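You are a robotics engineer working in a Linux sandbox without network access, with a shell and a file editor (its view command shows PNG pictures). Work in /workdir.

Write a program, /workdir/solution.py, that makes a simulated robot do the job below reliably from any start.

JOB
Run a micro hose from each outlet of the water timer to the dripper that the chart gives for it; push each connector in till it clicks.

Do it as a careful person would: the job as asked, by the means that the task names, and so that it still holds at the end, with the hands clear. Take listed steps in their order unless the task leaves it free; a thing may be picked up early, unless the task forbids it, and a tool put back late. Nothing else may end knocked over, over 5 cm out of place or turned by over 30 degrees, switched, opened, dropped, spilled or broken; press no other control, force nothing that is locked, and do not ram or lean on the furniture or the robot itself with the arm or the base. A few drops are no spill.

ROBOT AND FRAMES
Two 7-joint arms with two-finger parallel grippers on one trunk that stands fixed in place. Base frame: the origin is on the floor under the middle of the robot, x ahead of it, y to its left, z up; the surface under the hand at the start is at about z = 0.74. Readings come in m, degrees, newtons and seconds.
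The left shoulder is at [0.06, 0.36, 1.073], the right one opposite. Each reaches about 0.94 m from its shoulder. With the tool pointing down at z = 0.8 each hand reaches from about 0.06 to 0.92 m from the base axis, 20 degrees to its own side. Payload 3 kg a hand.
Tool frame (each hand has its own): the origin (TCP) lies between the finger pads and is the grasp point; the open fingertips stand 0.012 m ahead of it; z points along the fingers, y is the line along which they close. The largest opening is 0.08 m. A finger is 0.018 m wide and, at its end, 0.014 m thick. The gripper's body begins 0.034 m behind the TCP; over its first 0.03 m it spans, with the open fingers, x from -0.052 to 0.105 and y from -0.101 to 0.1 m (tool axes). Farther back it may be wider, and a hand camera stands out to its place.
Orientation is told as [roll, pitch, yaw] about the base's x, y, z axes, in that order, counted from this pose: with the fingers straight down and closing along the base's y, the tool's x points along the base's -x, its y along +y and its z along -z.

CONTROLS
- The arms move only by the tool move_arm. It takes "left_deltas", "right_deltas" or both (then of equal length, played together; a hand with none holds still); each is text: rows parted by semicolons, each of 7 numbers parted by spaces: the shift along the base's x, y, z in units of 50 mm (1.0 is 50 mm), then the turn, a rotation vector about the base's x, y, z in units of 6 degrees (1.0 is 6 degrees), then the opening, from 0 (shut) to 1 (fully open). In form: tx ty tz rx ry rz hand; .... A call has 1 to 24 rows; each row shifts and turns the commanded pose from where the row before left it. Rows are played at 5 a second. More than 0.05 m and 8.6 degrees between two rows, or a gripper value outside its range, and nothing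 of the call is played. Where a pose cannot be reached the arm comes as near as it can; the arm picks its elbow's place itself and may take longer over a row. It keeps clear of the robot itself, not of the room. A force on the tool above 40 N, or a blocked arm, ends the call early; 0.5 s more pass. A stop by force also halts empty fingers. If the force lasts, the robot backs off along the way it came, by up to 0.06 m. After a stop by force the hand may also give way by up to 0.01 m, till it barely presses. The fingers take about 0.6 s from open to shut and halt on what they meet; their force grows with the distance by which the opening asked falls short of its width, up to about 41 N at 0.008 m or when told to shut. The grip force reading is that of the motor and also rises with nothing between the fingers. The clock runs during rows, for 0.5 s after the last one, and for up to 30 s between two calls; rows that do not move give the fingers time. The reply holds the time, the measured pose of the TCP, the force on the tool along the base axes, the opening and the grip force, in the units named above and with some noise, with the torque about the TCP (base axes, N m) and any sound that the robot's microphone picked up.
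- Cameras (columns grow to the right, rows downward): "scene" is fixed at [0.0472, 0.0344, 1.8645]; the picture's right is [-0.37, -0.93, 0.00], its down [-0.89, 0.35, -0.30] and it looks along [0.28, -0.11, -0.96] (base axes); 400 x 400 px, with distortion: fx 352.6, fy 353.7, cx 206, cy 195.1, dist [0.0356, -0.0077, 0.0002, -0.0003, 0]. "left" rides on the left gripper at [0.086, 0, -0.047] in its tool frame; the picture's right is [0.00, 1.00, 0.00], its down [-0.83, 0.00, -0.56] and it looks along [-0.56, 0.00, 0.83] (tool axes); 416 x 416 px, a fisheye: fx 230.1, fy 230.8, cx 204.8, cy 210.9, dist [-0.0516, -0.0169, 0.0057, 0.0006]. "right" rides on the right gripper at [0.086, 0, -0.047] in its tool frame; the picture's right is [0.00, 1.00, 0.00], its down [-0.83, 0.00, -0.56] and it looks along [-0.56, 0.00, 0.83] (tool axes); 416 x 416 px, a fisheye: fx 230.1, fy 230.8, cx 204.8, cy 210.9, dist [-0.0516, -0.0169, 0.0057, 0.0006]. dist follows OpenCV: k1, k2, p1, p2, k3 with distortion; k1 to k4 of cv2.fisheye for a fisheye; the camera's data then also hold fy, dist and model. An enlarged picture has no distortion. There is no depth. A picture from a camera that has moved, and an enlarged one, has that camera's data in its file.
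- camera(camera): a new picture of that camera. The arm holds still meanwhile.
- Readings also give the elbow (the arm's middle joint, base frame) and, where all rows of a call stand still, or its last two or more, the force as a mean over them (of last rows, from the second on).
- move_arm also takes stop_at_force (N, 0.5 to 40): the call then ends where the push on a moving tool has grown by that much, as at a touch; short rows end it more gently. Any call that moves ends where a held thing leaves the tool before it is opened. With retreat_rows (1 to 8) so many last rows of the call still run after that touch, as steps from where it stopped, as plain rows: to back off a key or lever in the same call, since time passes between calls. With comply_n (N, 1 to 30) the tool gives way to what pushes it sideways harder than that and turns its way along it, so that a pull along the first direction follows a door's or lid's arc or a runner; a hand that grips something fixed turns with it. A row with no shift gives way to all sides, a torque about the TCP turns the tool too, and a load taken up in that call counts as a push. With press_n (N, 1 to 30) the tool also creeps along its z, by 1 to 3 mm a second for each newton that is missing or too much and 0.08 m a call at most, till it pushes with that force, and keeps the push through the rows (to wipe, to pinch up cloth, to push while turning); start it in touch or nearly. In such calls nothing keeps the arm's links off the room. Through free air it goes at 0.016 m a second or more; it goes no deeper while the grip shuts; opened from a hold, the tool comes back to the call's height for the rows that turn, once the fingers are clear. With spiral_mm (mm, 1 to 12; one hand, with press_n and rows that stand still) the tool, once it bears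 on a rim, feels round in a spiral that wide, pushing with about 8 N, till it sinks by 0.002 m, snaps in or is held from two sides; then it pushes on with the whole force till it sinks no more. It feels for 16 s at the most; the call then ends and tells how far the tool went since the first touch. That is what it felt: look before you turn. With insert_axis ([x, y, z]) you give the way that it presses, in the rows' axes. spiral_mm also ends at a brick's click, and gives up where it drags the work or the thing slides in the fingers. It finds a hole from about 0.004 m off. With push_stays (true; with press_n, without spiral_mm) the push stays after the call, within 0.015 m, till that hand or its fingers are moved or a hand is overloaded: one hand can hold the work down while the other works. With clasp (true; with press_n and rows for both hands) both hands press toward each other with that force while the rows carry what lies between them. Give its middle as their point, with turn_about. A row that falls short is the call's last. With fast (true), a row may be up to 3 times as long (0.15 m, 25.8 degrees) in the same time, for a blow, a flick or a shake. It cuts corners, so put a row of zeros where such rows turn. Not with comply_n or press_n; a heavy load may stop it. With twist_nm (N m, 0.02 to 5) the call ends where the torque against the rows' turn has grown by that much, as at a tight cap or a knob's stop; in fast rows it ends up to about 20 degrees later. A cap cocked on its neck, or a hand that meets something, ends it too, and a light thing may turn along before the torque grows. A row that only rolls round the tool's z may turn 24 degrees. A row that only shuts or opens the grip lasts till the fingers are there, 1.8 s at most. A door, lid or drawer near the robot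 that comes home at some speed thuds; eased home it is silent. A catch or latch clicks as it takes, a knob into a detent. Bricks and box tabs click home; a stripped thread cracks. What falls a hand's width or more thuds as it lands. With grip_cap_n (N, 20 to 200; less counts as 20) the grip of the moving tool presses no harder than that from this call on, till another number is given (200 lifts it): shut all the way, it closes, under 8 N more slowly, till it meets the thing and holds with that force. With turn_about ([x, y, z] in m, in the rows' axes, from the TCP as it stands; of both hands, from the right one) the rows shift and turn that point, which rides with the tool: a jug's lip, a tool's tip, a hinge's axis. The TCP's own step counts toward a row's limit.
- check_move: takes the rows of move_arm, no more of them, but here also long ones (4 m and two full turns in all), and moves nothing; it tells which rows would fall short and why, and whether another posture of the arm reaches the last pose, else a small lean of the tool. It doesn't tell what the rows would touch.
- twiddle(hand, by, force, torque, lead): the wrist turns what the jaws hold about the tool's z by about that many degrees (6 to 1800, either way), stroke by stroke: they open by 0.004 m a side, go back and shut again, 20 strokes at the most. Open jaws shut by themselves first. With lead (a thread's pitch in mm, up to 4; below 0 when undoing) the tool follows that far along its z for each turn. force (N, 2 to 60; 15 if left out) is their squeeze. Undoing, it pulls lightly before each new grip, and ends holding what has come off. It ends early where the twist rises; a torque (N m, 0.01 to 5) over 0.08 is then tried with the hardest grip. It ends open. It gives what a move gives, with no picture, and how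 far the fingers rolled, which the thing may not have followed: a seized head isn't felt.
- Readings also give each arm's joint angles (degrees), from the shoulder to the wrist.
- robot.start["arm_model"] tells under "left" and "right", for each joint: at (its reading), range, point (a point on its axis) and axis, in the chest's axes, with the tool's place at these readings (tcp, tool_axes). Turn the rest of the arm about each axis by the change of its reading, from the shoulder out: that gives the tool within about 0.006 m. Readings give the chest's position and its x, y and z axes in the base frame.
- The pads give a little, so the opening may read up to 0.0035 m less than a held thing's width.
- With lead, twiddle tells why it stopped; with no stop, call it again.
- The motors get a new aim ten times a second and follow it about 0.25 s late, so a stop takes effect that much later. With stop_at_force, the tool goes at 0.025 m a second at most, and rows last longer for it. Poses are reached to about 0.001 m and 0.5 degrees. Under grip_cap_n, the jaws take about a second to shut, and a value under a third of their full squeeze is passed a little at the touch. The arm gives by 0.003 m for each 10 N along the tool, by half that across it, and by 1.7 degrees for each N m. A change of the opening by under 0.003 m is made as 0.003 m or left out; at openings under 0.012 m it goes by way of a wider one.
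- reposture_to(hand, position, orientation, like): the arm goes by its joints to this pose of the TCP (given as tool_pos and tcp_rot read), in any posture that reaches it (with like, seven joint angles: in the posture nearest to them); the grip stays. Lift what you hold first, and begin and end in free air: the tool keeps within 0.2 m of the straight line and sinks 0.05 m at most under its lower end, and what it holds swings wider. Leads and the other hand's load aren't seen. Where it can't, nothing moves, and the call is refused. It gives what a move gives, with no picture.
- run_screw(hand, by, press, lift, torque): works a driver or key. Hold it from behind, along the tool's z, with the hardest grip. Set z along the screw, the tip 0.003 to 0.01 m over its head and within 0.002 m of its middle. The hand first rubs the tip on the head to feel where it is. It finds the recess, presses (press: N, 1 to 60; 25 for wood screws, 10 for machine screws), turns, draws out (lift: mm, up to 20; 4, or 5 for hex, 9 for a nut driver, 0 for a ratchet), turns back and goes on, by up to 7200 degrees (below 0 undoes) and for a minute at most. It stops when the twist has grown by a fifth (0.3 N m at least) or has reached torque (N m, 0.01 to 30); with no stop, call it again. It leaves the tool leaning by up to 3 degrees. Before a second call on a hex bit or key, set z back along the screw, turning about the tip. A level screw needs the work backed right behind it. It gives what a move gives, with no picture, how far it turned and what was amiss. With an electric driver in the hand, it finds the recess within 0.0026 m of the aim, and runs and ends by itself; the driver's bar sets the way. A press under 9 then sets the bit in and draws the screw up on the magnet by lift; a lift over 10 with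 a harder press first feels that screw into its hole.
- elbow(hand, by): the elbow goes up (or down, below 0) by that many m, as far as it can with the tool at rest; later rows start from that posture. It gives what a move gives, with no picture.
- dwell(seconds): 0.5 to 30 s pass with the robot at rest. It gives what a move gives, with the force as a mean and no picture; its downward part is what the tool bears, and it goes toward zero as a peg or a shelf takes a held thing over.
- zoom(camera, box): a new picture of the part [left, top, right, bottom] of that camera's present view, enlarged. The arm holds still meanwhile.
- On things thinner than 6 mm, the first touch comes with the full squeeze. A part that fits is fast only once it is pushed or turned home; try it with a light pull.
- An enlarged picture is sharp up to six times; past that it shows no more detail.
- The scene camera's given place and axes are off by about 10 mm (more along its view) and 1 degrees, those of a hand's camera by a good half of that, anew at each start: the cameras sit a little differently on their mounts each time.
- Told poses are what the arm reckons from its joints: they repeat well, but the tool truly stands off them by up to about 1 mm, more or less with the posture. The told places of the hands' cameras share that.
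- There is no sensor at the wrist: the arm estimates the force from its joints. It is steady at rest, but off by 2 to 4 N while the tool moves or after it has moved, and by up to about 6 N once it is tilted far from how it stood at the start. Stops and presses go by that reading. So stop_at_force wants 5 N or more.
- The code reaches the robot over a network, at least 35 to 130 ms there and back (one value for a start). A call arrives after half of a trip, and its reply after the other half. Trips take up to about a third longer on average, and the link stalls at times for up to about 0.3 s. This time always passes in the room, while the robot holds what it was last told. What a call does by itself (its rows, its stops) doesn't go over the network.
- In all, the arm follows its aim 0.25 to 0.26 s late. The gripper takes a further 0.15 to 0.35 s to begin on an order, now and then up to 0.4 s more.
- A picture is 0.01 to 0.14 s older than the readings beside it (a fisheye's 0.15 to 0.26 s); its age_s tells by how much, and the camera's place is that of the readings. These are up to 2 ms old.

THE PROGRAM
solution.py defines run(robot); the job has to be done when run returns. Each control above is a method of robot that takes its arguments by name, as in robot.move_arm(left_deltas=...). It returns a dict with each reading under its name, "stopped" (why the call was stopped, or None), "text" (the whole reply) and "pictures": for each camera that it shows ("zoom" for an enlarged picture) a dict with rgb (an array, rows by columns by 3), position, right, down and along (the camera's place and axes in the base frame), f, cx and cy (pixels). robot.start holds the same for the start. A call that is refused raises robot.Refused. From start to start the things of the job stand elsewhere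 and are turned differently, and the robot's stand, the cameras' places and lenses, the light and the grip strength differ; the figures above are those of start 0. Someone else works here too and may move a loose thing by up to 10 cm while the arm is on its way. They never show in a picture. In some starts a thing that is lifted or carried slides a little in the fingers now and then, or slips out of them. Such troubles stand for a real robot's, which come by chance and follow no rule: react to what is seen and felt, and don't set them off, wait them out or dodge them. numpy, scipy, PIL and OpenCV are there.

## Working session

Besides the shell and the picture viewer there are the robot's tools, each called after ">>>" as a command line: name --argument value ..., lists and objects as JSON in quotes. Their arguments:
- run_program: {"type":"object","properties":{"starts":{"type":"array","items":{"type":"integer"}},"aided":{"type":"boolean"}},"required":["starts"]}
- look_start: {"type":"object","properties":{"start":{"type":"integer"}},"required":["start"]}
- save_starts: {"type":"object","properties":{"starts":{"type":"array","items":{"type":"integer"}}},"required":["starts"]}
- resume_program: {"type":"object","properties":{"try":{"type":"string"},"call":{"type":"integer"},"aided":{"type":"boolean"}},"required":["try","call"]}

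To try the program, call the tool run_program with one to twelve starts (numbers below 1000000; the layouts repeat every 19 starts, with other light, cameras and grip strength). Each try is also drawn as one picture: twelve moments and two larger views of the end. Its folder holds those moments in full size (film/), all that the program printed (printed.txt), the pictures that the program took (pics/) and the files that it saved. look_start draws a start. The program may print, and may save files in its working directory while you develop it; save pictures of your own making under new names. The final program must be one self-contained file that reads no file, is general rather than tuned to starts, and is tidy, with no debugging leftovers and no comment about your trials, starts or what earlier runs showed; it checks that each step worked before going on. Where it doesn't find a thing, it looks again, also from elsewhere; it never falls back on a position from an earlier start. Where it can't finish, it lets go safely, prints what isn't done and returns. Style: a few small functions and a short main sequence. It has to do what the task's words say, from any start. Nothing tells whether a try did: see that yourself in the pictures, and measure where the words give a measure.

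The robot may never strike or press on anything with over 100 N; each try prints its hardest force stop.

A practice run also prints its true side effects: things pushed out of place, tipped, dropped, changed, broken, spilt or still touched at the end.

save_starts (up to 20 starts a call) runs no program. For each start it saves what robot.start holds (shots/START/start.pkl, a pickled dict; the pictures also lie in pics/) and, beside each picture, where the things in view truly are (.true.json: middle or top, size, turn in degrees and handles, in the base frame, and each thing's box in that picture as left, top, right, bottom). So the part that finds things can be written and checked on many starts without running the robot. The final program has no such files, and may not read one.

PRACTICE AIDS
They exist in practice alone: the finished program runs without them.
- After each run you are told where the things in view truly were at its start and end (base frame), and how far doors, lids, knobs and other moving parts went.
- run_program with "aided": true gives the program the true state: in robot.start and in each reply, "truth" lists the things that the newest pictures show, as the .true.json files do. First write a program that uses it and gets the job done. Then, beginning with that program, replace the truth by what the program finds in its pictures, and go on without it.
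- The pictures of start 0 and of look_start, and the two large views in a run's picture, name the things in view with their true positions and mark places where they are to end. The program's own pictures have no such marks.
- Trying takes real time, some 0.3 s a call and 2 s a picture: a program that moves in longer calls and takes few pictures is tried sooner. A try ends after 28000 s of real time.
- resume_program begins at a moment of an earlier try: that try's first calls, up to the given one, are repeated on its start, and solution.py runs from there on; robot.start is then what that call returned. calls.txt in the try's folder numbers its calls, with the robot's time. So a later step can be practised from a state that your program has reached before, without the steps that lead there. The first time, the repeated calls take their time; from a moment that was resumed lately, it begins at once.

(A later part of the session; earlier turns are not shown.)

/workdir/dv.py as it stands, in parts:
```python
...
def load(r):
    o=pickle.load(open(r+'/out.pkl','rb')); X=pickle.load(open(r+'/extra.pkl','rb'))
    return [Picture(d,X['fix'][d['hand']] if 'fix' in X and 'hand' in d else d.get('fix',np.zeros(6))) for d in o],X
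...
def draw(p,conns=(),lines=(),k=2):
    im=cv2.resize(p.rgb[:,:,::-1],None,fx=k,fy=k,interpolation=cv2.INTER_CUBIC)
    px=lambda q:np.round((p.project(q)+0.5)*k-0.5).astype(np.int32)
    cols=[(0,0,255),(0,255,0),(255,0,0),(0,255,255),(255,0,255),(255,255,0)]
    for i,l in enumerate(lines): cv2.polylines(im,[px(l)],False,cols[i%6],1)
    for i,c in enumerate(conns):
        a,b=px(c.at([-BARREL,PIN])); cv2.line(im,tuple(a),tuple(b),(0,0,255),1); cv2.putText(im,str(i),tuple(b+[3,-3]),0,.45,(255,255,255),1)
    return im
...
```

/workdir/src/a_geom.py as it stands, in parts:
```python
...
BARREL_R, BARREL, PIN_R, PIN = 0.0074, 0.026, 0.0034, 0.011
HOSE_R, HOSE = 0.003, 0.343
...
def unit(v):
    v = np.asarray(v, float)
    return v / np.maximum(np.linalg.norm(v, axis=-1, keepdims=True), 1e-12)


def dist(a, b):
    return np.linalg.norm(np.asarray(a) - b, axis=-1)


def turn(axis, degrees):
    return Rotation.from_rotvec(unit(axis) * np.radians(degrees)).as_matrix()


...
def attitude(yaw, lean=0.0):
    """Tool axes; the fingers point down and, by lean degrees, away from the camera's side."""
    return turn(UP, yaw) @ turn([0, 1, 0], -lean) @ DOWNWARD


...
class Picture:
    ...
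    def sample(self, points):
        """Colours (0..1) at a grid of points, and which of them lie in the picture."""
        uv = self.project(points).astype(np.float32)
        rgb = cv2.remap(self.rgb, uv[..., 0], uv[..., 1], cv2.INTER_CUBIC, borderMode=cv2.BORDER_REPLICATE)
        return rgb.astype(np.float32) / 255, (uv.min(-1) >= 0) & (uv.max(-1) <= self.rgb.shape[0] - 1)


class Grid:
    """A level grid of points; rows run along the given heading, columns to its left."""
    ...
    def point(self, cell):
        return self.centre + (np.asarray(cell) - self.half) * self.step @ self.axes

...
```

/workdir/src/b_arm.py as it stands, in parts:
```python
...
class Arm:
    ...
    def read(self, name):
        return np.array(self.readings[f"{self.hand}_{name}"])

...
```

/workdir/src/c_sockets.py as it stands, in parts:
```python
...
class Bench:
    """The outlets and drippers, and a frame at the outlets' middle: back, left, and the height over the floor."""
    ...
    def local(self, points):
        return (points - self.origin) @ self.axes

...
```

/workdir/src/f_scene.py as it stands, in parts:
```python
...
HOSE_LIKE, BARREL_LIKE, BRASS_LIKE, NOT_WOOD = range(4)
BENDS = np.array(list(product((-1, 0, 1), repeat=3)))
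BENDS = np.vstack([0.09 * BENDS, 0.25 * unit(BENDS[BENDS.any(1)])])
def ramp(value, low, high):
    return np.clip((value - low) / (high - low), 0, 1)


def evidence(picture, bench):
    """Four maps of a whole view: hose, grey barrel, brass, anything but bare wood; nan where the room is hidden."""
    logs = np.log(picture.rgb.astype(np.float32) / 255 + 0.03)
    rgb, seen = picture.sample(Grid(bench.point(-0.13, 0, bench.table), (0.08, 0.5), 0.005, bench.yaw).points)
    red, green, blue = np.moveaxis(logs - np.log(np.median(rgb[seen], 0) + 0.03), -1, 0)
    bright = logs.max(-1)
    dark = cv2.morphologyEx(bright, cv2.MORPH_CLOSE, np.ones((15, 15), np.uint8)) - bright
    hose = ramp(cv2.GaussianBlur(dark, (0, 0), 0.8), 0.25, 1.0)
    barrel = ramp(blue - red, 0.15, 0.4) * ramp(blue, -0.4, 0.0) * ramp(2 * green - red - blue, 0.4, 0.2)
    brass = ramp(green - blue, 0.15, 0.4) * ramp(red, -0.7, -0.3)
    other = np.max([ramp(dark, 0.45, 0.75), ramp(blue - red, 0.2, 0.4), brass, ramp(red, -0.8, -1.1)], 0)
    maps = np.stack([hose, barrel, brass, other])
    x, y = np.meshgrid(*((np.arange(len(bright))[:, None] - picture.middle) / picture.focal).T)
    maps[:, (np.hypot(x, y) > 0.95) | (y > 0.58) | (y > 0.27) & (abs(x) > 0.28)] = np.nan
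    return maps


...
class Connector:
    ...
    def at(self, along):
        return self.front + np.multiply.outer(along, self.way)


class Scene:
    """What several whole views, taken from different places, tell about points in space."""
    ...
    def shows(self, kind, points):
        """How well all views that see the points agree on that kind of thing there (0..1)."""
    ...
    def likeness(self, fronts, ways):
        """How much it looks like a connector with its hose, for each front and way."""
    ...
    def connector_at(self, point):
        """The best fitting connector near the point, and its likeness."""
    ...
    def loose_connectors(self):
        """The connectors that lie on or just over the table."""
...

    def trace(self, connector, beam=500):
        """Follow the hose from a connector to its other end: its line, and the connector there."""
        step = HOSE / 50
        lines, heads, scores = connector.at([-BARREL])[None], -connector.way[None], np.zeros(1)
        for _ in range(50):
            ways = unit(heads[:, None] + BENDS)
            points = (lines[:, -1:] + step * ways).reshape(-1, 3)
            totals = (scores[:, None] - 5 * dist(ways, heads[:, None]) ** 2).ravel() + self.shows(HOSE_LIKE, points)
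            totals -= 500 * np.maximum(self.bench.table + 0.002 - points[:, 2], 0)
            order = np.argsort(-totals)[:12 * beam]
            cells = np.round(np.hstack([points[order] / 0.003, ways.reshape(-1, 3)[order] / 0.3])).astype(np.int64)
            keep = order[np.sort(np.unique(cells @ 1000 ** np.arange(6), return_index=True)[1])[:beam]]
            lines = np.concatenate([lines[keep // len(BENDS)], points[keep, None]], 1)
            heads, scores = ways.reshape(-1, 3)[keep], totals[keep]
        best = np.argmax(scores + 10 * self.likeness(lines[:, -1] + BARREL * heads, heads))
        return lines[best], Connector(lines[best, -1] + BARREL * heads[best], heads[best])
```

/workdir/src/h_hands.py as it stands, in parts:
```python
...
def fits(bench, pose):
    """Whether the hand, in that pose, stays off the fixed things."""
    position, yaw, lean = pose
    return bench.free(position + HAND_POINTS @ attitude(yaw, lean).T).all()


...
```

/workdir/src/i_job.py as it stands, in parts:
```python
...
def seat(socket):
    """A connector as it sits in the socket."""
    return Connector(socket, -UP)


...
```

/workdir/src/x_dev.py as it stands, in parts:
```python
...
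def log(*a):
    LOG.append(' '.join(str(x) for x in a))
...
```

View /workdir/v/a.png

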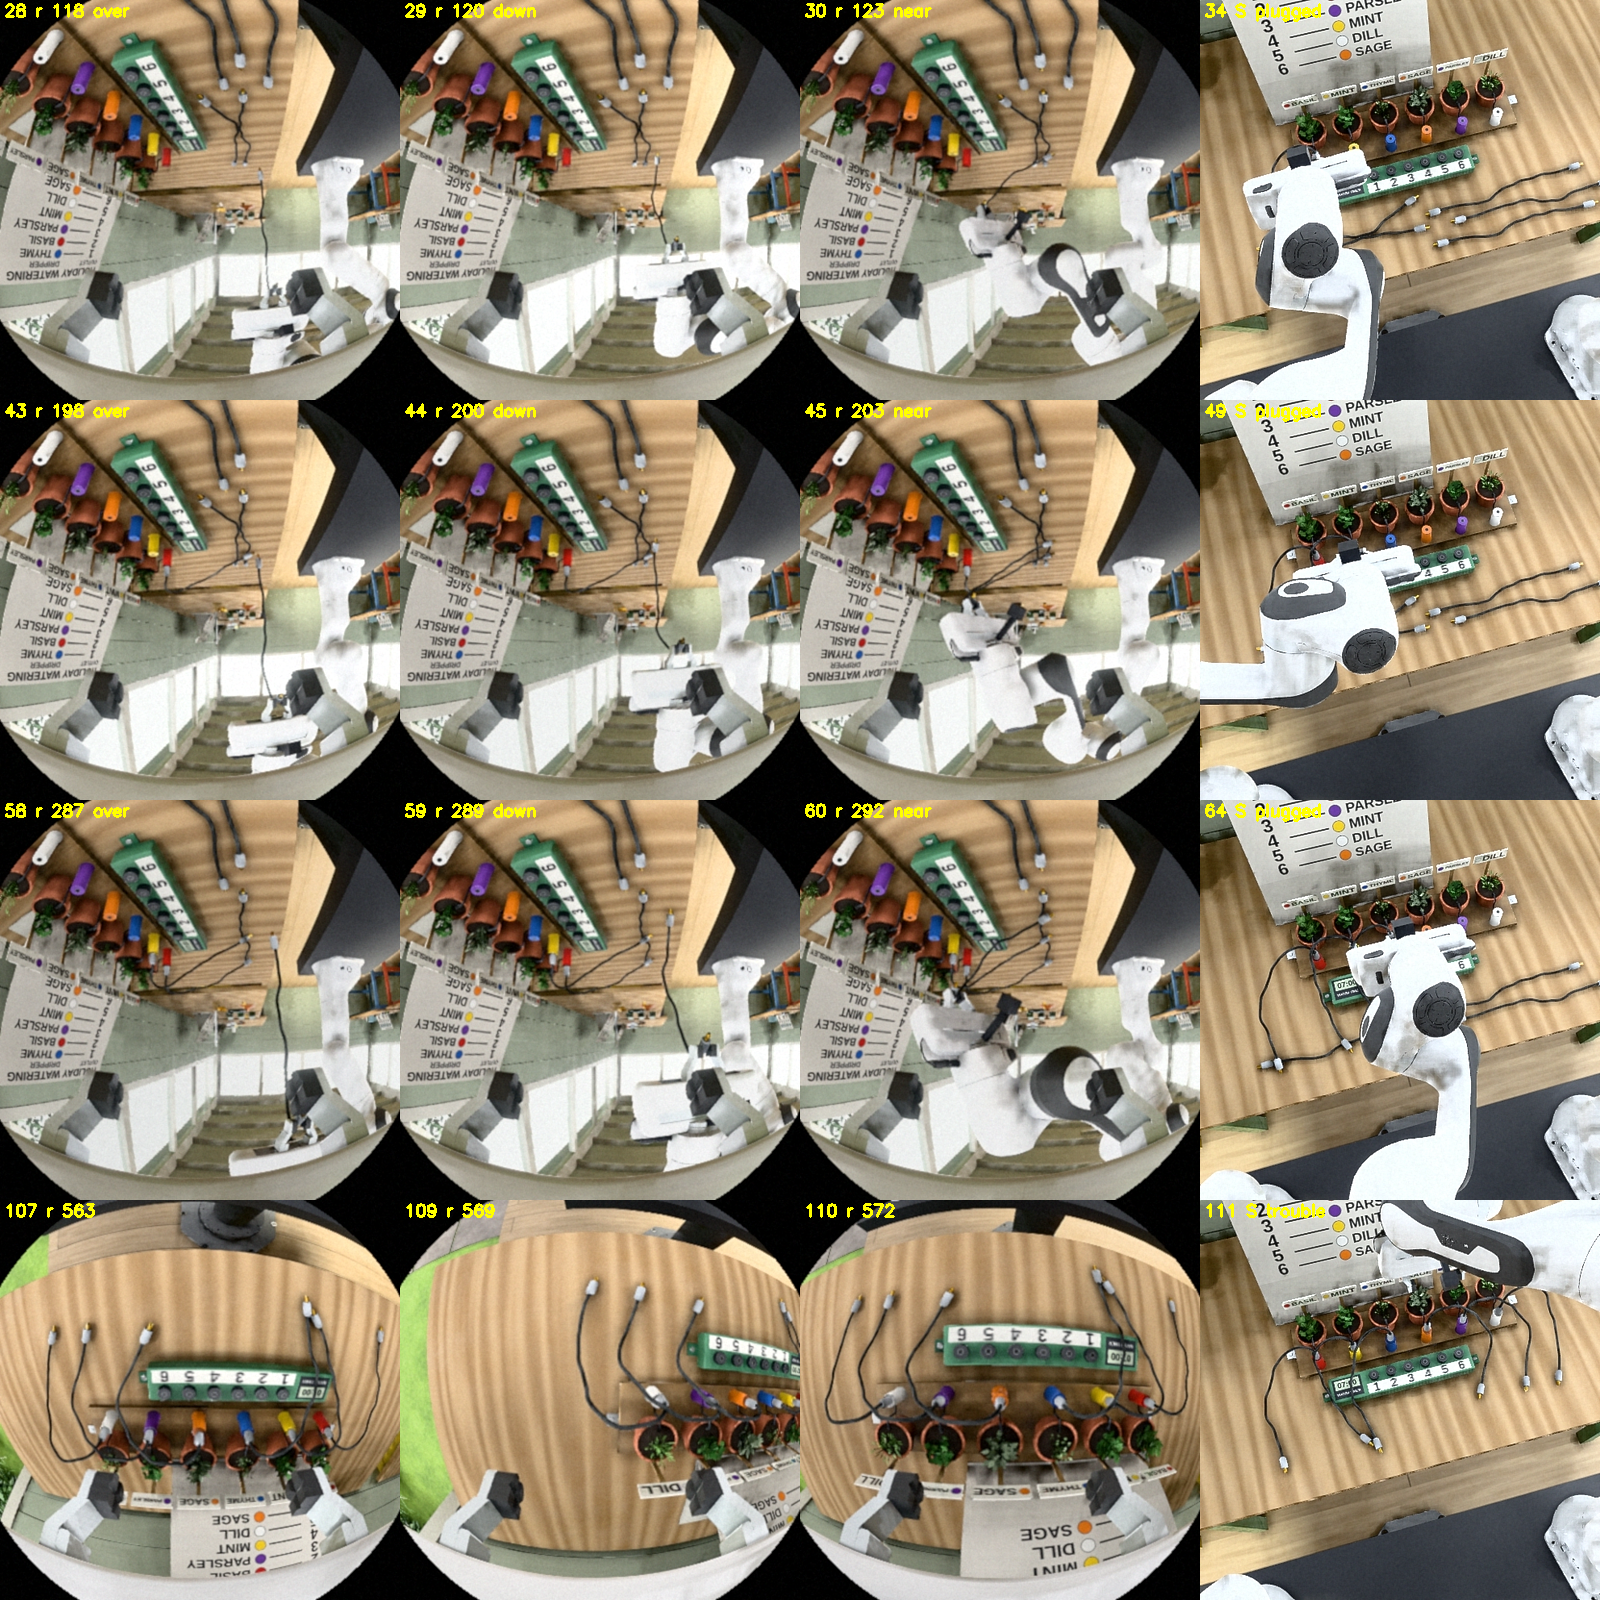

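```bash
cd /workdir && cat > kin.py <<'EOF'
exec(open('dv.py').read())
M=pickle.load(open(sorted(glob.glob('shots/*/start.pkl'))[0],'rb'))['arm_model']
CH=np.array([0,0,1.0727])
def fk(h,q):
    m=M[h]; R=np.eye(3); t=np.zeros(3); pts=[]
    for a,p,ax,qq in zip(m['at'],np.array(m['point']),m['axis'],q):
        pts.append(R@p+t+CH)
        r=turn(ax,qq-a); t=t+R@(p-r@p); R=R@r
    return R@np.array(m['tcp'])+t+CH, R@np.array(m['tool_axes']).T, pts
def ik(h,pose,like,w=1e-3):
    lo,hi=np.array(M[h]['range']).T; A=attitude(*pose[1:])
    def e(q):
        p,R,_=fk(h,q); return np.concatenate([(p-pose[0])*1000,Rotation.from_matrix(R@A.T).as_rotvec(degrees=True)*5,(q-like)*w])
    r=least_squares(e,np.clip(like,lo+1,hi-1),bounds=(lo,hi)); q=r.x
    return q,np.linalg.norm(r.fun[:6]),np.minimum(q-lo,hi-q).min()
if __name__=='__main__':
    print(fk('left',[-88,-59,132,117,29,-6,41])[0])
    for name,z,dn,us in(('drip',0.82,0.063,(0.225,0.045)),('outl',0.805,-0.009,(0.105,-0.105))):
      for xc in (0.418,0.52,0.668):
        for y in (us[0]-0.05,us[1]-0.2,0.3,0.42):
            if name=='outl' and y>0.35: continue
            pose=(np.array([xc+dn,y,z]),0,46); out=[]
            for like in ([20,20,10,130,0,0,30],[90,50,-60,130,0,0,70],[-60,-40,100,130,0,0,30],[-20,40,50,130,-110,40,100]):
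                q,err,mar=ik('left',pose,np.array(like,float),0.02); out.append('%s e%.0f m%.0f z%.2f'%(' '.join('%4d'%v for v in q),err,mar,fk('left',q)[2][3][2]))
            print(name,'%.2f %5.2f'%(xc,y),' | '.join(out))
EOF
python kin.py
```

```text
[ 0.5871 -0.0537  0.8246]
drip 0.42  0.17   95   47  -56  157    0  -32   58 e20 m0 z1.25 |   95   47  -57  157    0  -32   59 e20 m0 z1.25 |  -84  -47  122  157    0  -32   59 e20 m0 z1.25 |  -58   55   71  153 -141   63  118 e0 m0 z1.23
drip 0.42 -0.16  108   61  -54  115    5    6   73 e0 m38 z1.18 |  107   60  -54  115    0    6   77 e0 m39 z1.19 |  -68  -64  124  114   20    7   62 e0 m35 z1.17 |    0   69   67  110 -121   80  118 e0 m0 z1.16
drip 0.42  0.30   66   26  -49  163    0  -32   28 e63 m0 z1.33 |   66   26  -49  163    0  -32   28 e63 m0 z1.33 | -113  -26  130  163    0  -32   28 e63 m0 z1.33 |  -79   45   70  156 -153   45  118 e0 m0 z1.27
drip 0.42  0.42  -66   26   49  163    0  -32  -28 e63 m0 z1.33 |  -66   26   49  163    0  -32  -28 e63 m0 z1.33 | -163  -16  150  163  -20  -32   12 e73 m0 z1.36 |  -98   48   66  151 -163   29  109 e0 m0 z1.26
drip 0.52  0.17   70   45  -45  142    0  -32   45 e7 m0 z1.25 |   70   45  -45  142    0  -32   45 e7 m0 z1.25 | -109  -45  134  142    0  -32   45 e7 m0 z1.25 |  -45   48   61  134 -136   48  118 e0 m0 z1.25
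drip 0.52 -0.16   90   62  -49  101    0    7   70 e0 m36 z1.17 |   90   62  -49  101    0    7   71 e0 m36 z1.17 |  -85  -67  127  100   18    8   56 e0 m32 z1.15 |   10   59   49   95 -110   59  114 e0 m5 z1.19
drip 0.52  0.30   35   31  -25  146    0  -32   18 e37 m0 z1.30 |   35   31  -26  146    0  -32   18 e37 m0 z1.30 | -144  -31  153  146    0  -32   18 e37 m0 z1.30 |  -61   44   59  137 -148   36  118 e0 m0 z1.27
drip 0.52  0.42  -35   31   25  146    0  -32  -18 e37 m0 z1.30 |  -35   31   25  146    0  -32  -18 e37 m0 z1.30 | -163  -29  153  145  -22  -32   21 e49 m0 z1.31 |  -76   46   58  133 -157   24  114 e0 m5 z1.26
drip 0.67  0.17   40   48  -22  114   13  -22   17 e0 m10 z1.23 |   52   54  -43  113  -23  -23   61 e0 m10 z1.21 |  -98  -84  112  104  125   27  -47 e0 m14 z1.07 |  -27   52   45  105 -126   33  107 e0 m11 z1.22
drip 0.67 -0.16   61   70  -34   67  -15   17   70 e0 m29 z1.12 |   66   73  -41   67    1   17   60 e0 m25 z1.10 | -109  -78  131   67   18   18   50 e0 m21 z1.09 |   14   75   47   62 -107   51   92 e0 m24 z1.10
drip 0.67  0.30   17   44  -12  120    0  -29   12 e0 m4 z1.24 |   38   53  -42  117  -30  -32   56 e0 m0 z1.21 | -141  -53  137  117  -30  -32   56 e0 m0 z1.21 |  -41   51   45  108 -134   24  106 e0 m13 z1.22
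drip 0.67  0.42   -3   43   -6  119  -18  -30   13 e0 m3 z1.24 |    7   46  -21  117  -30  -32   32 e0 m0 z1.24 | -163  -48  148  115  -37  -32   45 e9 m0 z1.23 |  -52   54   45  104 -138   15   99 e0 m19 z1.21
outl 0.42  0.05   92   40  -25  147   58  -32   18 e0 m0 z1.26 |  118   54  -56  154    8  -21   73 e0 m11 z1.22 |  -64  -51  128  154   20  -22   61 e0 m11 z1.23 |  -38   78   72  151 -140   92  118 e0 m0 z1.11
outl 0.42 -0.30   94   59  -34   85  -29   32  102 e0 m16 z1.17 |  107   69  -50   87    0   29   85 e0 m30 z1.13 |  -68  -75  123   86   16   30   75 e0 m23 z1.11 |   62   53    8   81  -72   51  118 e0 m0 z1.19
outl 0.42  0.30   97   38  -63  173    0  -32   50 e80 m0 z1.30 |   97   38  -63  173    0  -32   50 e80 m0 z1.30 |  -82  -38  116  173    0  -32   50 e80 m0 z1.30 |  -87   48   69  167 -161   52  118 e0 m0 z1.26
outl 0.52  0.05   71   42  -19  135   52  -32    6 e0 m0 z1.25 |   98   55  -54  142    0  -23   68 e0 m10 z1.21 |  -83  -52  130  142   11  -23   56 e0 m9 z1.22 |  -34   63   68  137 -134   72  118 e0 m0 z1.18
outl 0.52 -0.30   82   66  -32   72  -26   32   93 e0 m26 z1.14 |   92   74  -48   73    1   29   78 e0 m25 z1.11 |  -83  -79  124   72   16   30   70 e0 m19 z1.08 |   33   73   49   68 -106   68  109 e0 m10 z1.11
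outl 0.52  0.30   54   30  -39  156    0  -32   26 e62 m0 z1.31 |   54   30  -39  156    0  -32   26 e62 m0 z1.31 | -125  -30  140  156    0  -32   26 e62 m0 z1.31 |  -72   47   64  150 -154   44  118 e0 m0 z1.26
outl 0.67  0.05   67   54  -35  117   24  -17   27 e0 m15 z1.20 |   73   57  -47  118  -10  -17   64 e0 m16 z1.20 | -108  -56  136  118    3  -17   50 e0 m16 z1.20 |  -15   52   47  110 -124   45  116 e0 m2 z1.22
outl 0.67 -0.30   63   90  -42   26    0   42   71 e17 m8 z1.01 |   63   90  -43   26    0   42   71 e17 m8 z1.01 | -116  -90  136   26    0   42   71 e17 m8 z1.01 |   62   90  -39   26   -4   42   72 e17 m9 z1.01
outl 0.67  0.30   23   40  -16  132    0  -32   15 e18 m0 z1.26 |   23   40  -17  132    0  -32   15 e18 m0 z1.26 | -156  -40  162  132    0  -32   15 e18 m0 z1.26 |  -48   47   49  121 -144   30  117 e0 m2 z1.25
```

```bash
cd /workdir && grep "out of reach" runs/019_start12/log.txt | cut -c100-600; cat > t16.py <<'EOF'
exec(open('kin.py').read().split("if __name__")[0])
lo,hi=np.array(M['left']['range']).T
def best(pose,seed):
    A=attitude(*pose[1:])
    def e(q):
        p,R,_=fk('left',q); m=np.minimum(q-lo,hi-q)
        return np.concatenate([(p-pose[0])*1000,Rotation.from_matrix(R@A.T).as_rotvec(degrees=True)*5,np.exp(-m/15)])
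    r=least_squares(e,np.array(seed,float),max_nfev=60); q=r.x
    return q,np.linalg.norm(r.fun[:6]),np.minimum(q-lo,hi-q).min()
for xc in (0.418,0.54,0.668):
  for y in (0.0,0.15,0.3,0.42):
    out=[]
    for yaw in (-30,-15,0,15):
        q,err,m=best((np.array([xc+0.063,y,0.82]),yaw,46),[80,30,-30,130,120,30,-80])
        out.append('%s m%3.0f'%(' '.join('%4d'%v for v in q),m))
    print('%.2f %.2f'%(xc,y),' | '.join(out))
EOF
python t16.py
```

```text
-49, 132, 142, 3, -33, 49] ['right hand out of reach, approached as far as the arm can: row 3 (row 3: joint 6 at its end (1 is at the shoulder); short by 0.003 m and 0.0 degrees)', 'stops so far: 1, the hardest at 69 N']
0.42 0.00  121   69  -65  131  145   30  -77 m 19 |  119   69  -61  125  136   14  -57 m 28 |  115   64  -53  125  104    0  -17 m 34 |   91   55  -37  102  144  -27  -63 m  5
0.42 0.15  114   59  -68  149  152   44 -101 m 12 |  122   74  -66  146  150   35  -72 m 13 |  121   72  -63  141  141   20  -52 m 23 |  113   64  -56  136  122    3  -28 m 35
0.42 0.30   32   11  -25  152  143   33 -160 m 21 |   98   49  -70  156  154   45 -114 m 10 |  112   75  -65  155  154   40  -73 m  9 |  112   75  -62  150  146   25  -53 m 18
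0.42 0.42  -66   19   51  148  122   22 -170 m 25 |   29   13  -37  153  140   36 -156 m 21 |   79   46  -70  156  153   45 -118 m 10 |   95   74  -66  155  155   41  -76 m  9
0.54 0.00   93   61  -56  112  138   25  -90 m 26 |   94   65  -54  107  131   11  -68 m 32 |   93   66  -50  109   95    0  -21 m 33 |   70   62  -30   78  147  -31  -79 m  1
0.54 0.15   79   45  -54  127  142   34 -116 m 22 |   96   66  -64  126  144   31  -84 m 20 |   96   68  -61  122  137   17  -64 m 27 |   91   65  -53  119  112    1  -31 m 34
0.54 0.30   34   26  -28  132  132   32 -142 m 32 |   70   43  -57  134  145   36 -119 m 19 |   28   37  -20  144    0  -44   17 m-11 |   60   47  -47  144    0  -34   49 m -2
0.54 0.42  -23   24   15  130  114   24 -150 m 44 |   35   30  -40  133  134   35 -137 m 29 | -112  -55  115  135  145   41 -105 m 18 | -104  -69  113  133  146   32  -79 m 18
0.67 0.00   57   57  -29   85  117   11  -92 m 41 |   66   64  -37   84  105    3  -59 m 34 |   69   66  -41   93   50    0    8 m 32 |   33   83   27   31   99  -54  -92 m-21
0.67 0.15   44   46  -26  100  125   20 -116 m 38 |   63   58  -46  100  131   17  -92 m 32 |   66   63  -46   96  122    5  -66 m 35 |   69   66  -47  102   73    0   -4 m 32
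0.67 0.30    4   37    2  106  114   17 -133 m 49 |   42   46  -36  107  132   23 -115 m 32 |   60   60  -52  106  135   20  -88 m 28 |   60   64  -50  102  125    7  -64 m 35
0.67 0.42  -55   70   66   90  117  -21 -188 m 11 |  -12   39   10  103  123   10 -142 m 40 |  -17   44   12  120    0  -29  -11 m  4 |   51   63  -53  105  134   17  -81 m 30
```

```bash
cd /workdir && cat > t17.py <<'EOF'
exec(open('dv.py').read())
P,X=load('runs/019_start12'); b=Bench(X['S'][:6],X['S'][6:])
ims=[]
for idx,ks in (([107,108,109,110],(3,4,5,2,1)),([50,51,52,53],(0,1)),([89,90,91,92],(4,5,2,1))):
    t=time.time(); sc=Scene([P[i] for i in idx],b); C=sc.loose_connectors(); t1=time.time()
    F=[sc.trace(seat(b.drippers[k])) for k in ks]; B=[sc.trace(c) for c in C]; print(idx,'%.1f %.1f'%(t1-t,time.time()-t1))
    for k,(l,c) in zip(ks,F): print(' fwd',k,b.local(c.front),c.way,'%.2f'%sc.shows(0,l).mean(),'%.2f'%sc.connector_at(c.at(-0.013))[1])
    for c,(l,e) in zip(C,B): print(' back',b.local(c.front),c.way,'->',b.local(e.front),e.way,'%.2f'%sc.shows(0,l).mean())
    if idx[0]==107:
        ims=[draw(P[i],C,[l for l,_ in F]) for i in (108,110)]+[draw(P[i],C,[l for l,_ in B]) for i in (108,110)]
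cv2.imwrite('v/a.png',np.vstack([np.hstack([i[100:620] for i in ims[:2]]),np.hstack([i[100:620] for i in ims[2:]])]))
EOF
python t17.py
```

```text
[107, 108, 109, 110] 0.4 5.0
 fwd 3 [-0.0144 -0.069   1.1823] [-0.2318 -0.0745  0.9699] 0.26 0.00
 fwd 4 [-0.0877 -0.2876  1.0438] [-0.9064 -0.0153  0.4222] 0.36 0.03
 fwd 5 [-0.124  -0.3242  0.7506] [-0.9434  0.2948 -0.1519] 0.63 0.76
 fwd 2 [-0.1207 -0.0435  1.065 ] [-0.9241 -0.1323  0.3585] 0.30 0.00
 fwd 1 [0.2183 0.3405 0.7467] [ 0.9947  0.1011 -0.0207] 0.43 0.00
 back [-0.1158 -0.2446  0.7525] [-0.9556  0.289   0.0579] -> [ 0.0882 -0.136   0.9445] [-0.1396  0.3839  0.9128] 0.59
 back [-0.1232 -0.3242  0.7522] [-0.9402  0.3348 -0.0621] -> [ 0.0604 -0.2213  0.7992] [-0.3422  0.1744 -0.9233] 0.65
 back [-0.1686  0.1375  0.7446] [-0.991  -0.0862 -0.1024] -> [0.1422 0.0472 0.8946] [ 0.6361 -0.6112  0.471 ] 0.42
 back [-0.103  -0.1308  0.7454] [-0.8894  0.4377 -0.1322] -> [ 0.1412 -0.0723  0.963 ] [0.3701 0.6734 0.64  ] 0.32
 back [-0.149   0.1502  0.7538] [-0.798  -0.5992  0.0641] -> [0.149  0.2055 0.7987] [ 0.4632  0.55   -0.695 ] 0.54
[50, 51, 52, 53] 0.4 4.6
 fwd 0 [ 0.0527 -0.0226  0.99  ] [ 0.1274 -0.9777  0.1671] 0.51 0.07
 fwd 1 [-0.1331  0.1243  1.0249] [-0.759  -0.4106  0.5054] 0.45 0.00
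 back [-0.0715  0.023   0.7519] [ 0.3159 -0.9324  0.1755] -> [-0.0981  0.3981  0.7503] [0.2421 0.9621 0.1253] 0.87
 back [-0.1485  0.0173  0.7452] [-0.0815 -0.9918 -0.0987] -> [-0.0966  0.4051  0.7385] [ 0.2592  0.9504 -0.1718] 0.86
 back [-0.0959  0.4004  0.7525] [0.2837 0.9312 0.2287] -> [-0.0696  0.0231  0.7521] [ 0.3714 -0.9197  0.1276] 0.86
 back [-0.1579  0.2257  0.7512] [-0.959  -0.2283 -0.1679] -> [0.093  0.1423 0.9241] [-0.4416 -0.5004  0.7447] 0.64
 back [-0.1174 -0.0017  0.7498] [-0.0638  0.9972  0.0394] -> [-0.0952 -0.3898  0.7476] [ 0.0529 -0.9978  0.0408] 0.76
 back [-0.1486 -0.0544  0.7514] [0.0402 0.9981 0.0473] -> [-0.158  -0.4421  0.7481] [-0.1474 -0.9752  0.1649] 0.74
 back [-0.1531  0.3087  0.7532] [-0.9415 -0.3357  0.0306] -> [0.0601 0.2154 0.8025] [-0.3845 -0.2862 -0.8777] 0.67
 back [-0.1339  0.4075  0.7483] [0.013  0.9988 0.0465] -> [-0.1494  0.0198  0.7495] [-0.0795 -0.9947  0.0647] 0.73
[89, 90, 91, 92] 0.5 4.0
 fwd 4 [-0.0643 -0.3534  1.0337] [-0.7425 -0.5272  0.4133] 0.48 0.06
 fwd 5 [-0.1244 -0.3254  0.7494] [-0.9413  0.3214 -0.1031] 0.69 0.80
 fwd 2 [-0.1217 -0.0382  1.0652] [-0.8893 -0.1488  0.4323] 0.34 0.00
 fwd 1 [-0.1146  0.0048  1.0911] [-0.7208 -0.227   0.6549] 0.30 0.00
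 back [-0.1154 -0.2444  0.7523] [-0.9521  0.2965  0.0745] -> [ 0.0456 -0.1542  0.9658] [-0.1273  0.4264  0.8955] 0.58
 back [-0.1456  0.0181  0.7526] [-0.0056 -0.9961  0.0875] -> [-0.1386  0.4073  0.7452] [0.0017 0.9964 0.0847] 0.66
 back [-0.1218 -0.3254  0.7499] [-0.9405  0.3155 -0.1264] -> [ 0.0664 -0.2167  0.7992] [-0.1624  0.2908 -0.9429] 0.69
 back [-0.1514  0.1977  0.7512] [-0.847  -0.4696 -0.249 ] -> [0.0517 0.1086 0.8176] [-0.4942 -0.6699 -0.5541] 0.55
 back [-0.1565  0.1003  0.7525] [-0.9152 -0.3684 -0.1635] -> [-0.0171  0.4007  0.7436] [0.0048 1.     0.0049] 0.33
```

View /workdir/v/a.png

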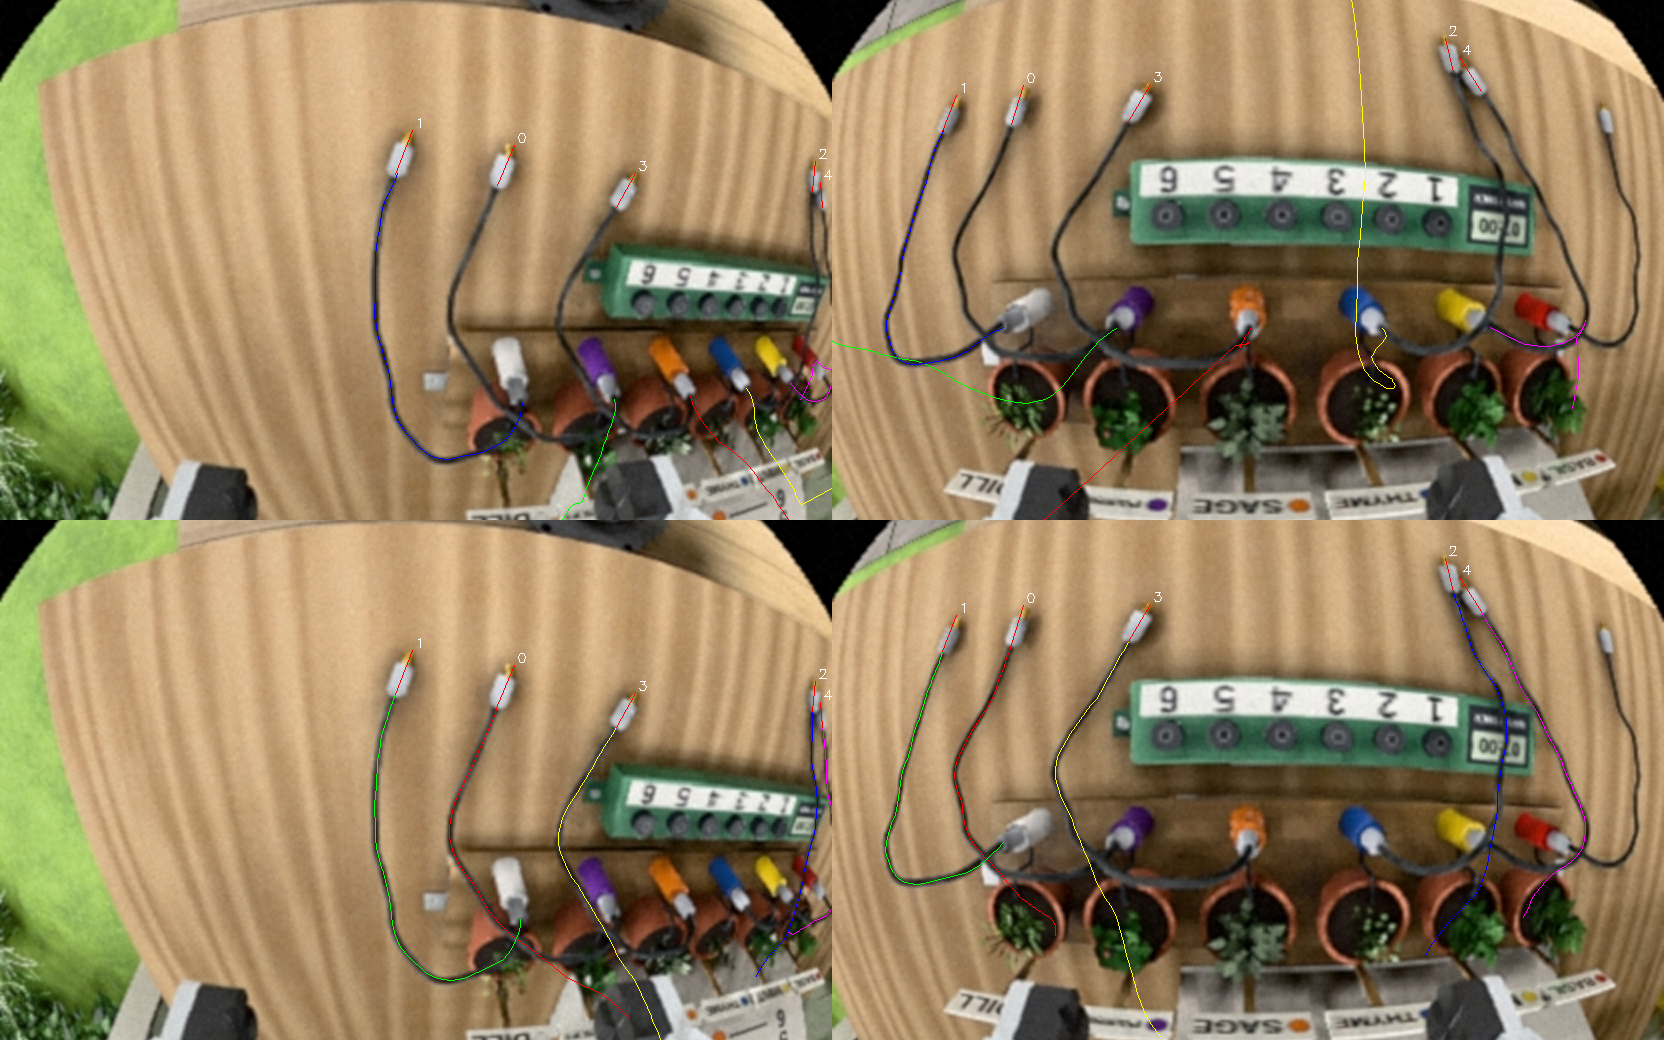

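```bash
cd /workdir && cat > t18.py <<'EOF'
exec(open('dv.py').read())
def ev(picture,bench):
    logs = np.log(picture.rgb.astype(np.float32) / 255 + 0.03)
    rgb, seen = picture.sample(Grid(bench.point(-0.13, 0, bench.table), (0.08, 0.5), 0.005, bench.yaw).points)
    red, green, blue = np.moveaxis(cv2.GaussianBlur(logs,(0,0),0.8) - np.log(np.median(rgb[seen], 0) + 0.03), -1, 0)
    bright = logs.max(-1)
    dark = cv2.morphologyEx(bright, cv2.MORPH_CLOSE, np.ones((15, 15), np.uint8)) - bright
    hose = ramp(cv2.GaussianBlur(dark, (0, 0), 0.8), 0.25, 1.0)
    grey = ramp(blue-red,0.15,0.5)*ramp(red,-0.5,-0.9)*ramp(2*green-red-blue,0.4,0.15)
    return hose,grey,(blue-red)
rows=[]
for r,i in (('019_start12',110),('014_start0',None),('014_start8',None),('014_start16',None)):
    P,X=load('runs/'+r); b=Bench(X['S'][:6],X['S'][6:])
    if i is None: i=[j for j,p in enumerate(P) if p.fisheye][-1]
    p=P[i]; h,g,d=ev(p,b)
    ims=[p.rgb[:,:,::-1]]+[cv2.cvtColor((np.clip(m,0,1)*255).astype(np.uint8),cv2.COLOR_GRAY2BGR) for m in (h,g,d*0.8+0.3)]
    rows.append(np.hstack([m[50:300] for m in ims]))
cv2.imwrite('v/a.png',np.vstack(rows))
EOF
python t18.py
```

```text
(no output)
```

View /workdir/v/a.png

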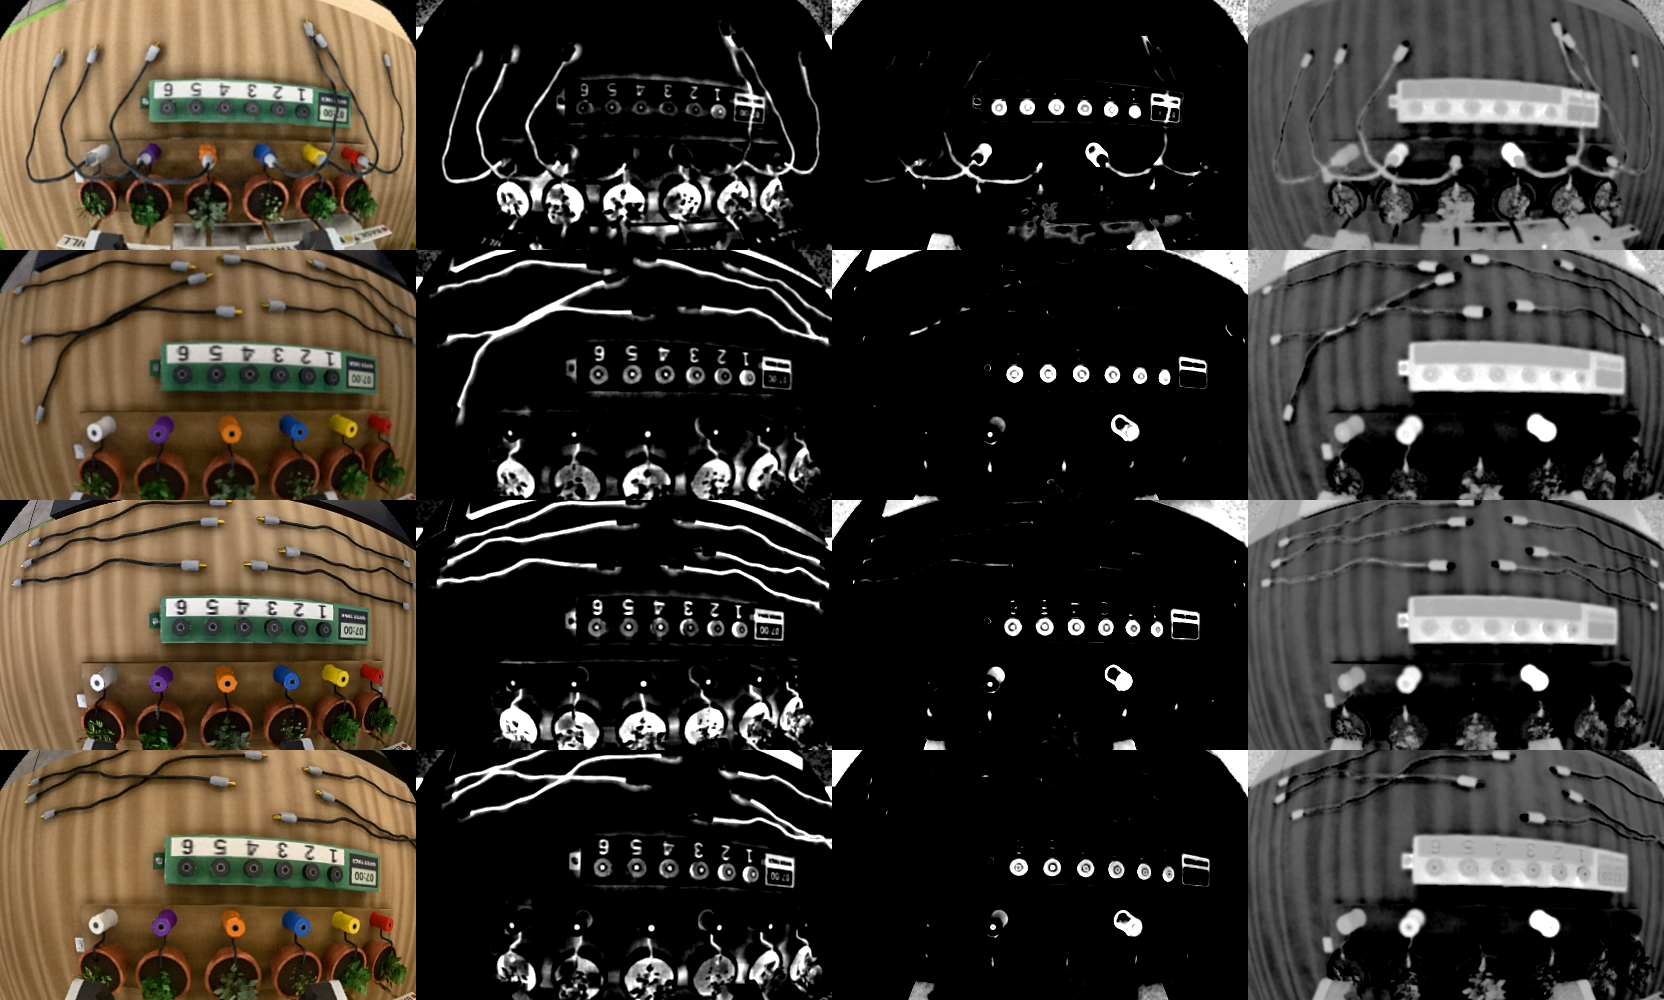

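```bash
cd /workdir && python - <<'EOF'
p='src/f_scene.py'; s=open(p).read()
old=s[s.index('    red, green, blue = np.moveaxis(logs'):s.index('    brass = ramp(')]
new='''    red, green, blue = np.moveaxis(logs - np.log(np.median(rgb[seen], 0) + 0.03), -1, 0)
    wide, leafless = np.ones((15, 15), np.uint8), ramp(2 * green - red - blue, 0.4, 0.2)
    dark = cv2.morphologyEx(logs.max(-1), cv2.MORPH_BLACKHAT, wide)
    cool = cv2.GaussianBlur(blue - red, (0, 0), 0.8)
    on_light = ramp(cv2.GaussianBlur(dark, (0, 0), 0.8), 0.25, 1.0) * ramp(cool, -0.35, -0.1)
    on_brown = ramp(cv2.morphologyEx(cool, cv2.MORPH_TOPHAT, wide), 0.15, 0.5) * ramp(red, -0.5, -0.9) * ramp(cool, -0.1, 0.2)
    hose = np.maximum(on_light, on_brown) * ramp(2 * green - red - blue, 0.7, 0.3)
    barrel = ramp(blue - red, 0.15, 0.4) * ramp(blue, -0.4, 0.0) * leafless
'''
s=s.replace(old,new)
old=s[s.index('    def trace('):]
new='''    def trace(self, connector, goal=None, beam=500):
        """Follow the hose from a connector to the goal, or else to wherever it leads: its line, and how well that fits."""
        step = HOSE / 50
        lines, heads, scores = connector.at([-BARREL])[None], -connector.way[None], np.zeros(1)
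        for left in np.arange(49, -1, -1) * step:
            ways = unit(heads[:, None] + BENDS)
            points = (lines[:, -1:] + step * ways).reshape(-1, 3)
            totals = (scores[:, None] - 4 * dist(ways, heads[:, None]) ** 2).ravel() + self.shows(HOSE_LIKE, points)
            totals -= 500 * np.maximum(self.bench.table + 0.002 - points[:, 2], 0)
            if goal is not None:
                totals -= 200 * np.maximum(dist(points, goal.at(-BARREL - min(left, 0.015))) - max(left - 0.01, 0.005), 0)
            order = np.argsort(-totals)[:12 * beam]
            cells = np.round(np.hstack([points[order] / 0.003, ways.reshape(-1, 3)[order] / 0.3])).astype(np.int64)
            keep = order[np.sort(np.unique(cells @ 1000 ** np.arange(6), return_index=True)[1])[:beam]]
            lines = np.concatenate([lines[keep // len(BENDS)], points[keep, None]], 1)
            heads, scores = ways.reshape(-1, 3)[keep], totals[keep]
        if goal is None:
            scores += 10 * self.likeness(lines[:, -1] + BARREL * heads, heads) - 10
        return lines[scores.argmax()], scores.max() / 50
'''
s=s.replace(old,new); open(p,'w').write(s)
EOF
cat > t17.py <<'EOF'
exec(open('dv.py').read())
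P,X=load('runs/019_start12'); b=Bench(X['S'][:6],X['S'][6:])
ims=[]
for idx,ks in (([107,108,109,110],(1,2,3,4,5)),([50,51,52,53],(0,1)),([89,90,91,92],(1,2,4,5))):
    t=time.time(); sc=Scene([P[i] for i in idx],b); C=sc.loose_connectors(); t1=time.time(); L=[]
    print(idx,ks)
    for c in C:
        T=[sc.trace(c,seat(b.drippers[k])) if dist(c.front,b.drippers[k])<0.38 else (None,-9) for k in ks]; l,s=sc.trace(c)
        print(' ',b.local(c.front),' '.join('%5.2f'%t[1] for t in T),'free %.2f'%s,b.local(l[-1]))
        L.append(max(T+[(l,s)],key=lambda t:t[1])[0])
    print(time.time()-t1)
    if idx[0]!=89: ims+=[draw(P[i],C,L) for i in (idx[1],idx[3])]
cv2.imwrite('v/a.png',np.vstack([np.hstack([i[100:560] for i in ims[:2]]),np.hstack([i[100:560] for i in ims[2:]])]))
EOF
python t17.py
```

```text
Traceback (most recent call last):
  File "/workdir/t17.py", line 5, in <module>
    t=time.time(); sc=Scene([P[i] for i in idx],b); C=sc.loose_connectors(); t1=time.time(); L=[]
                      ~~~~~^^^^^^^^^^^^^^^^^^^^^^^
  File "src/f_scene.py", line 47, in __init__
    self.bench, self.views = bench, [(p, evidence(p, bench)) for p in pictures]
                                         ~~~~~~~~^^^^^^^^^^
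  File "src/f_scene.py", line 28, in evidence
    x, y = np.meshgrid(*((np.arange(len(bright))[:, None] - picture.middle) / picture.focal).T)
                                        ^^^^^^
NameError: name 'bright' is not defined. Did you mean: 'sight'?
```

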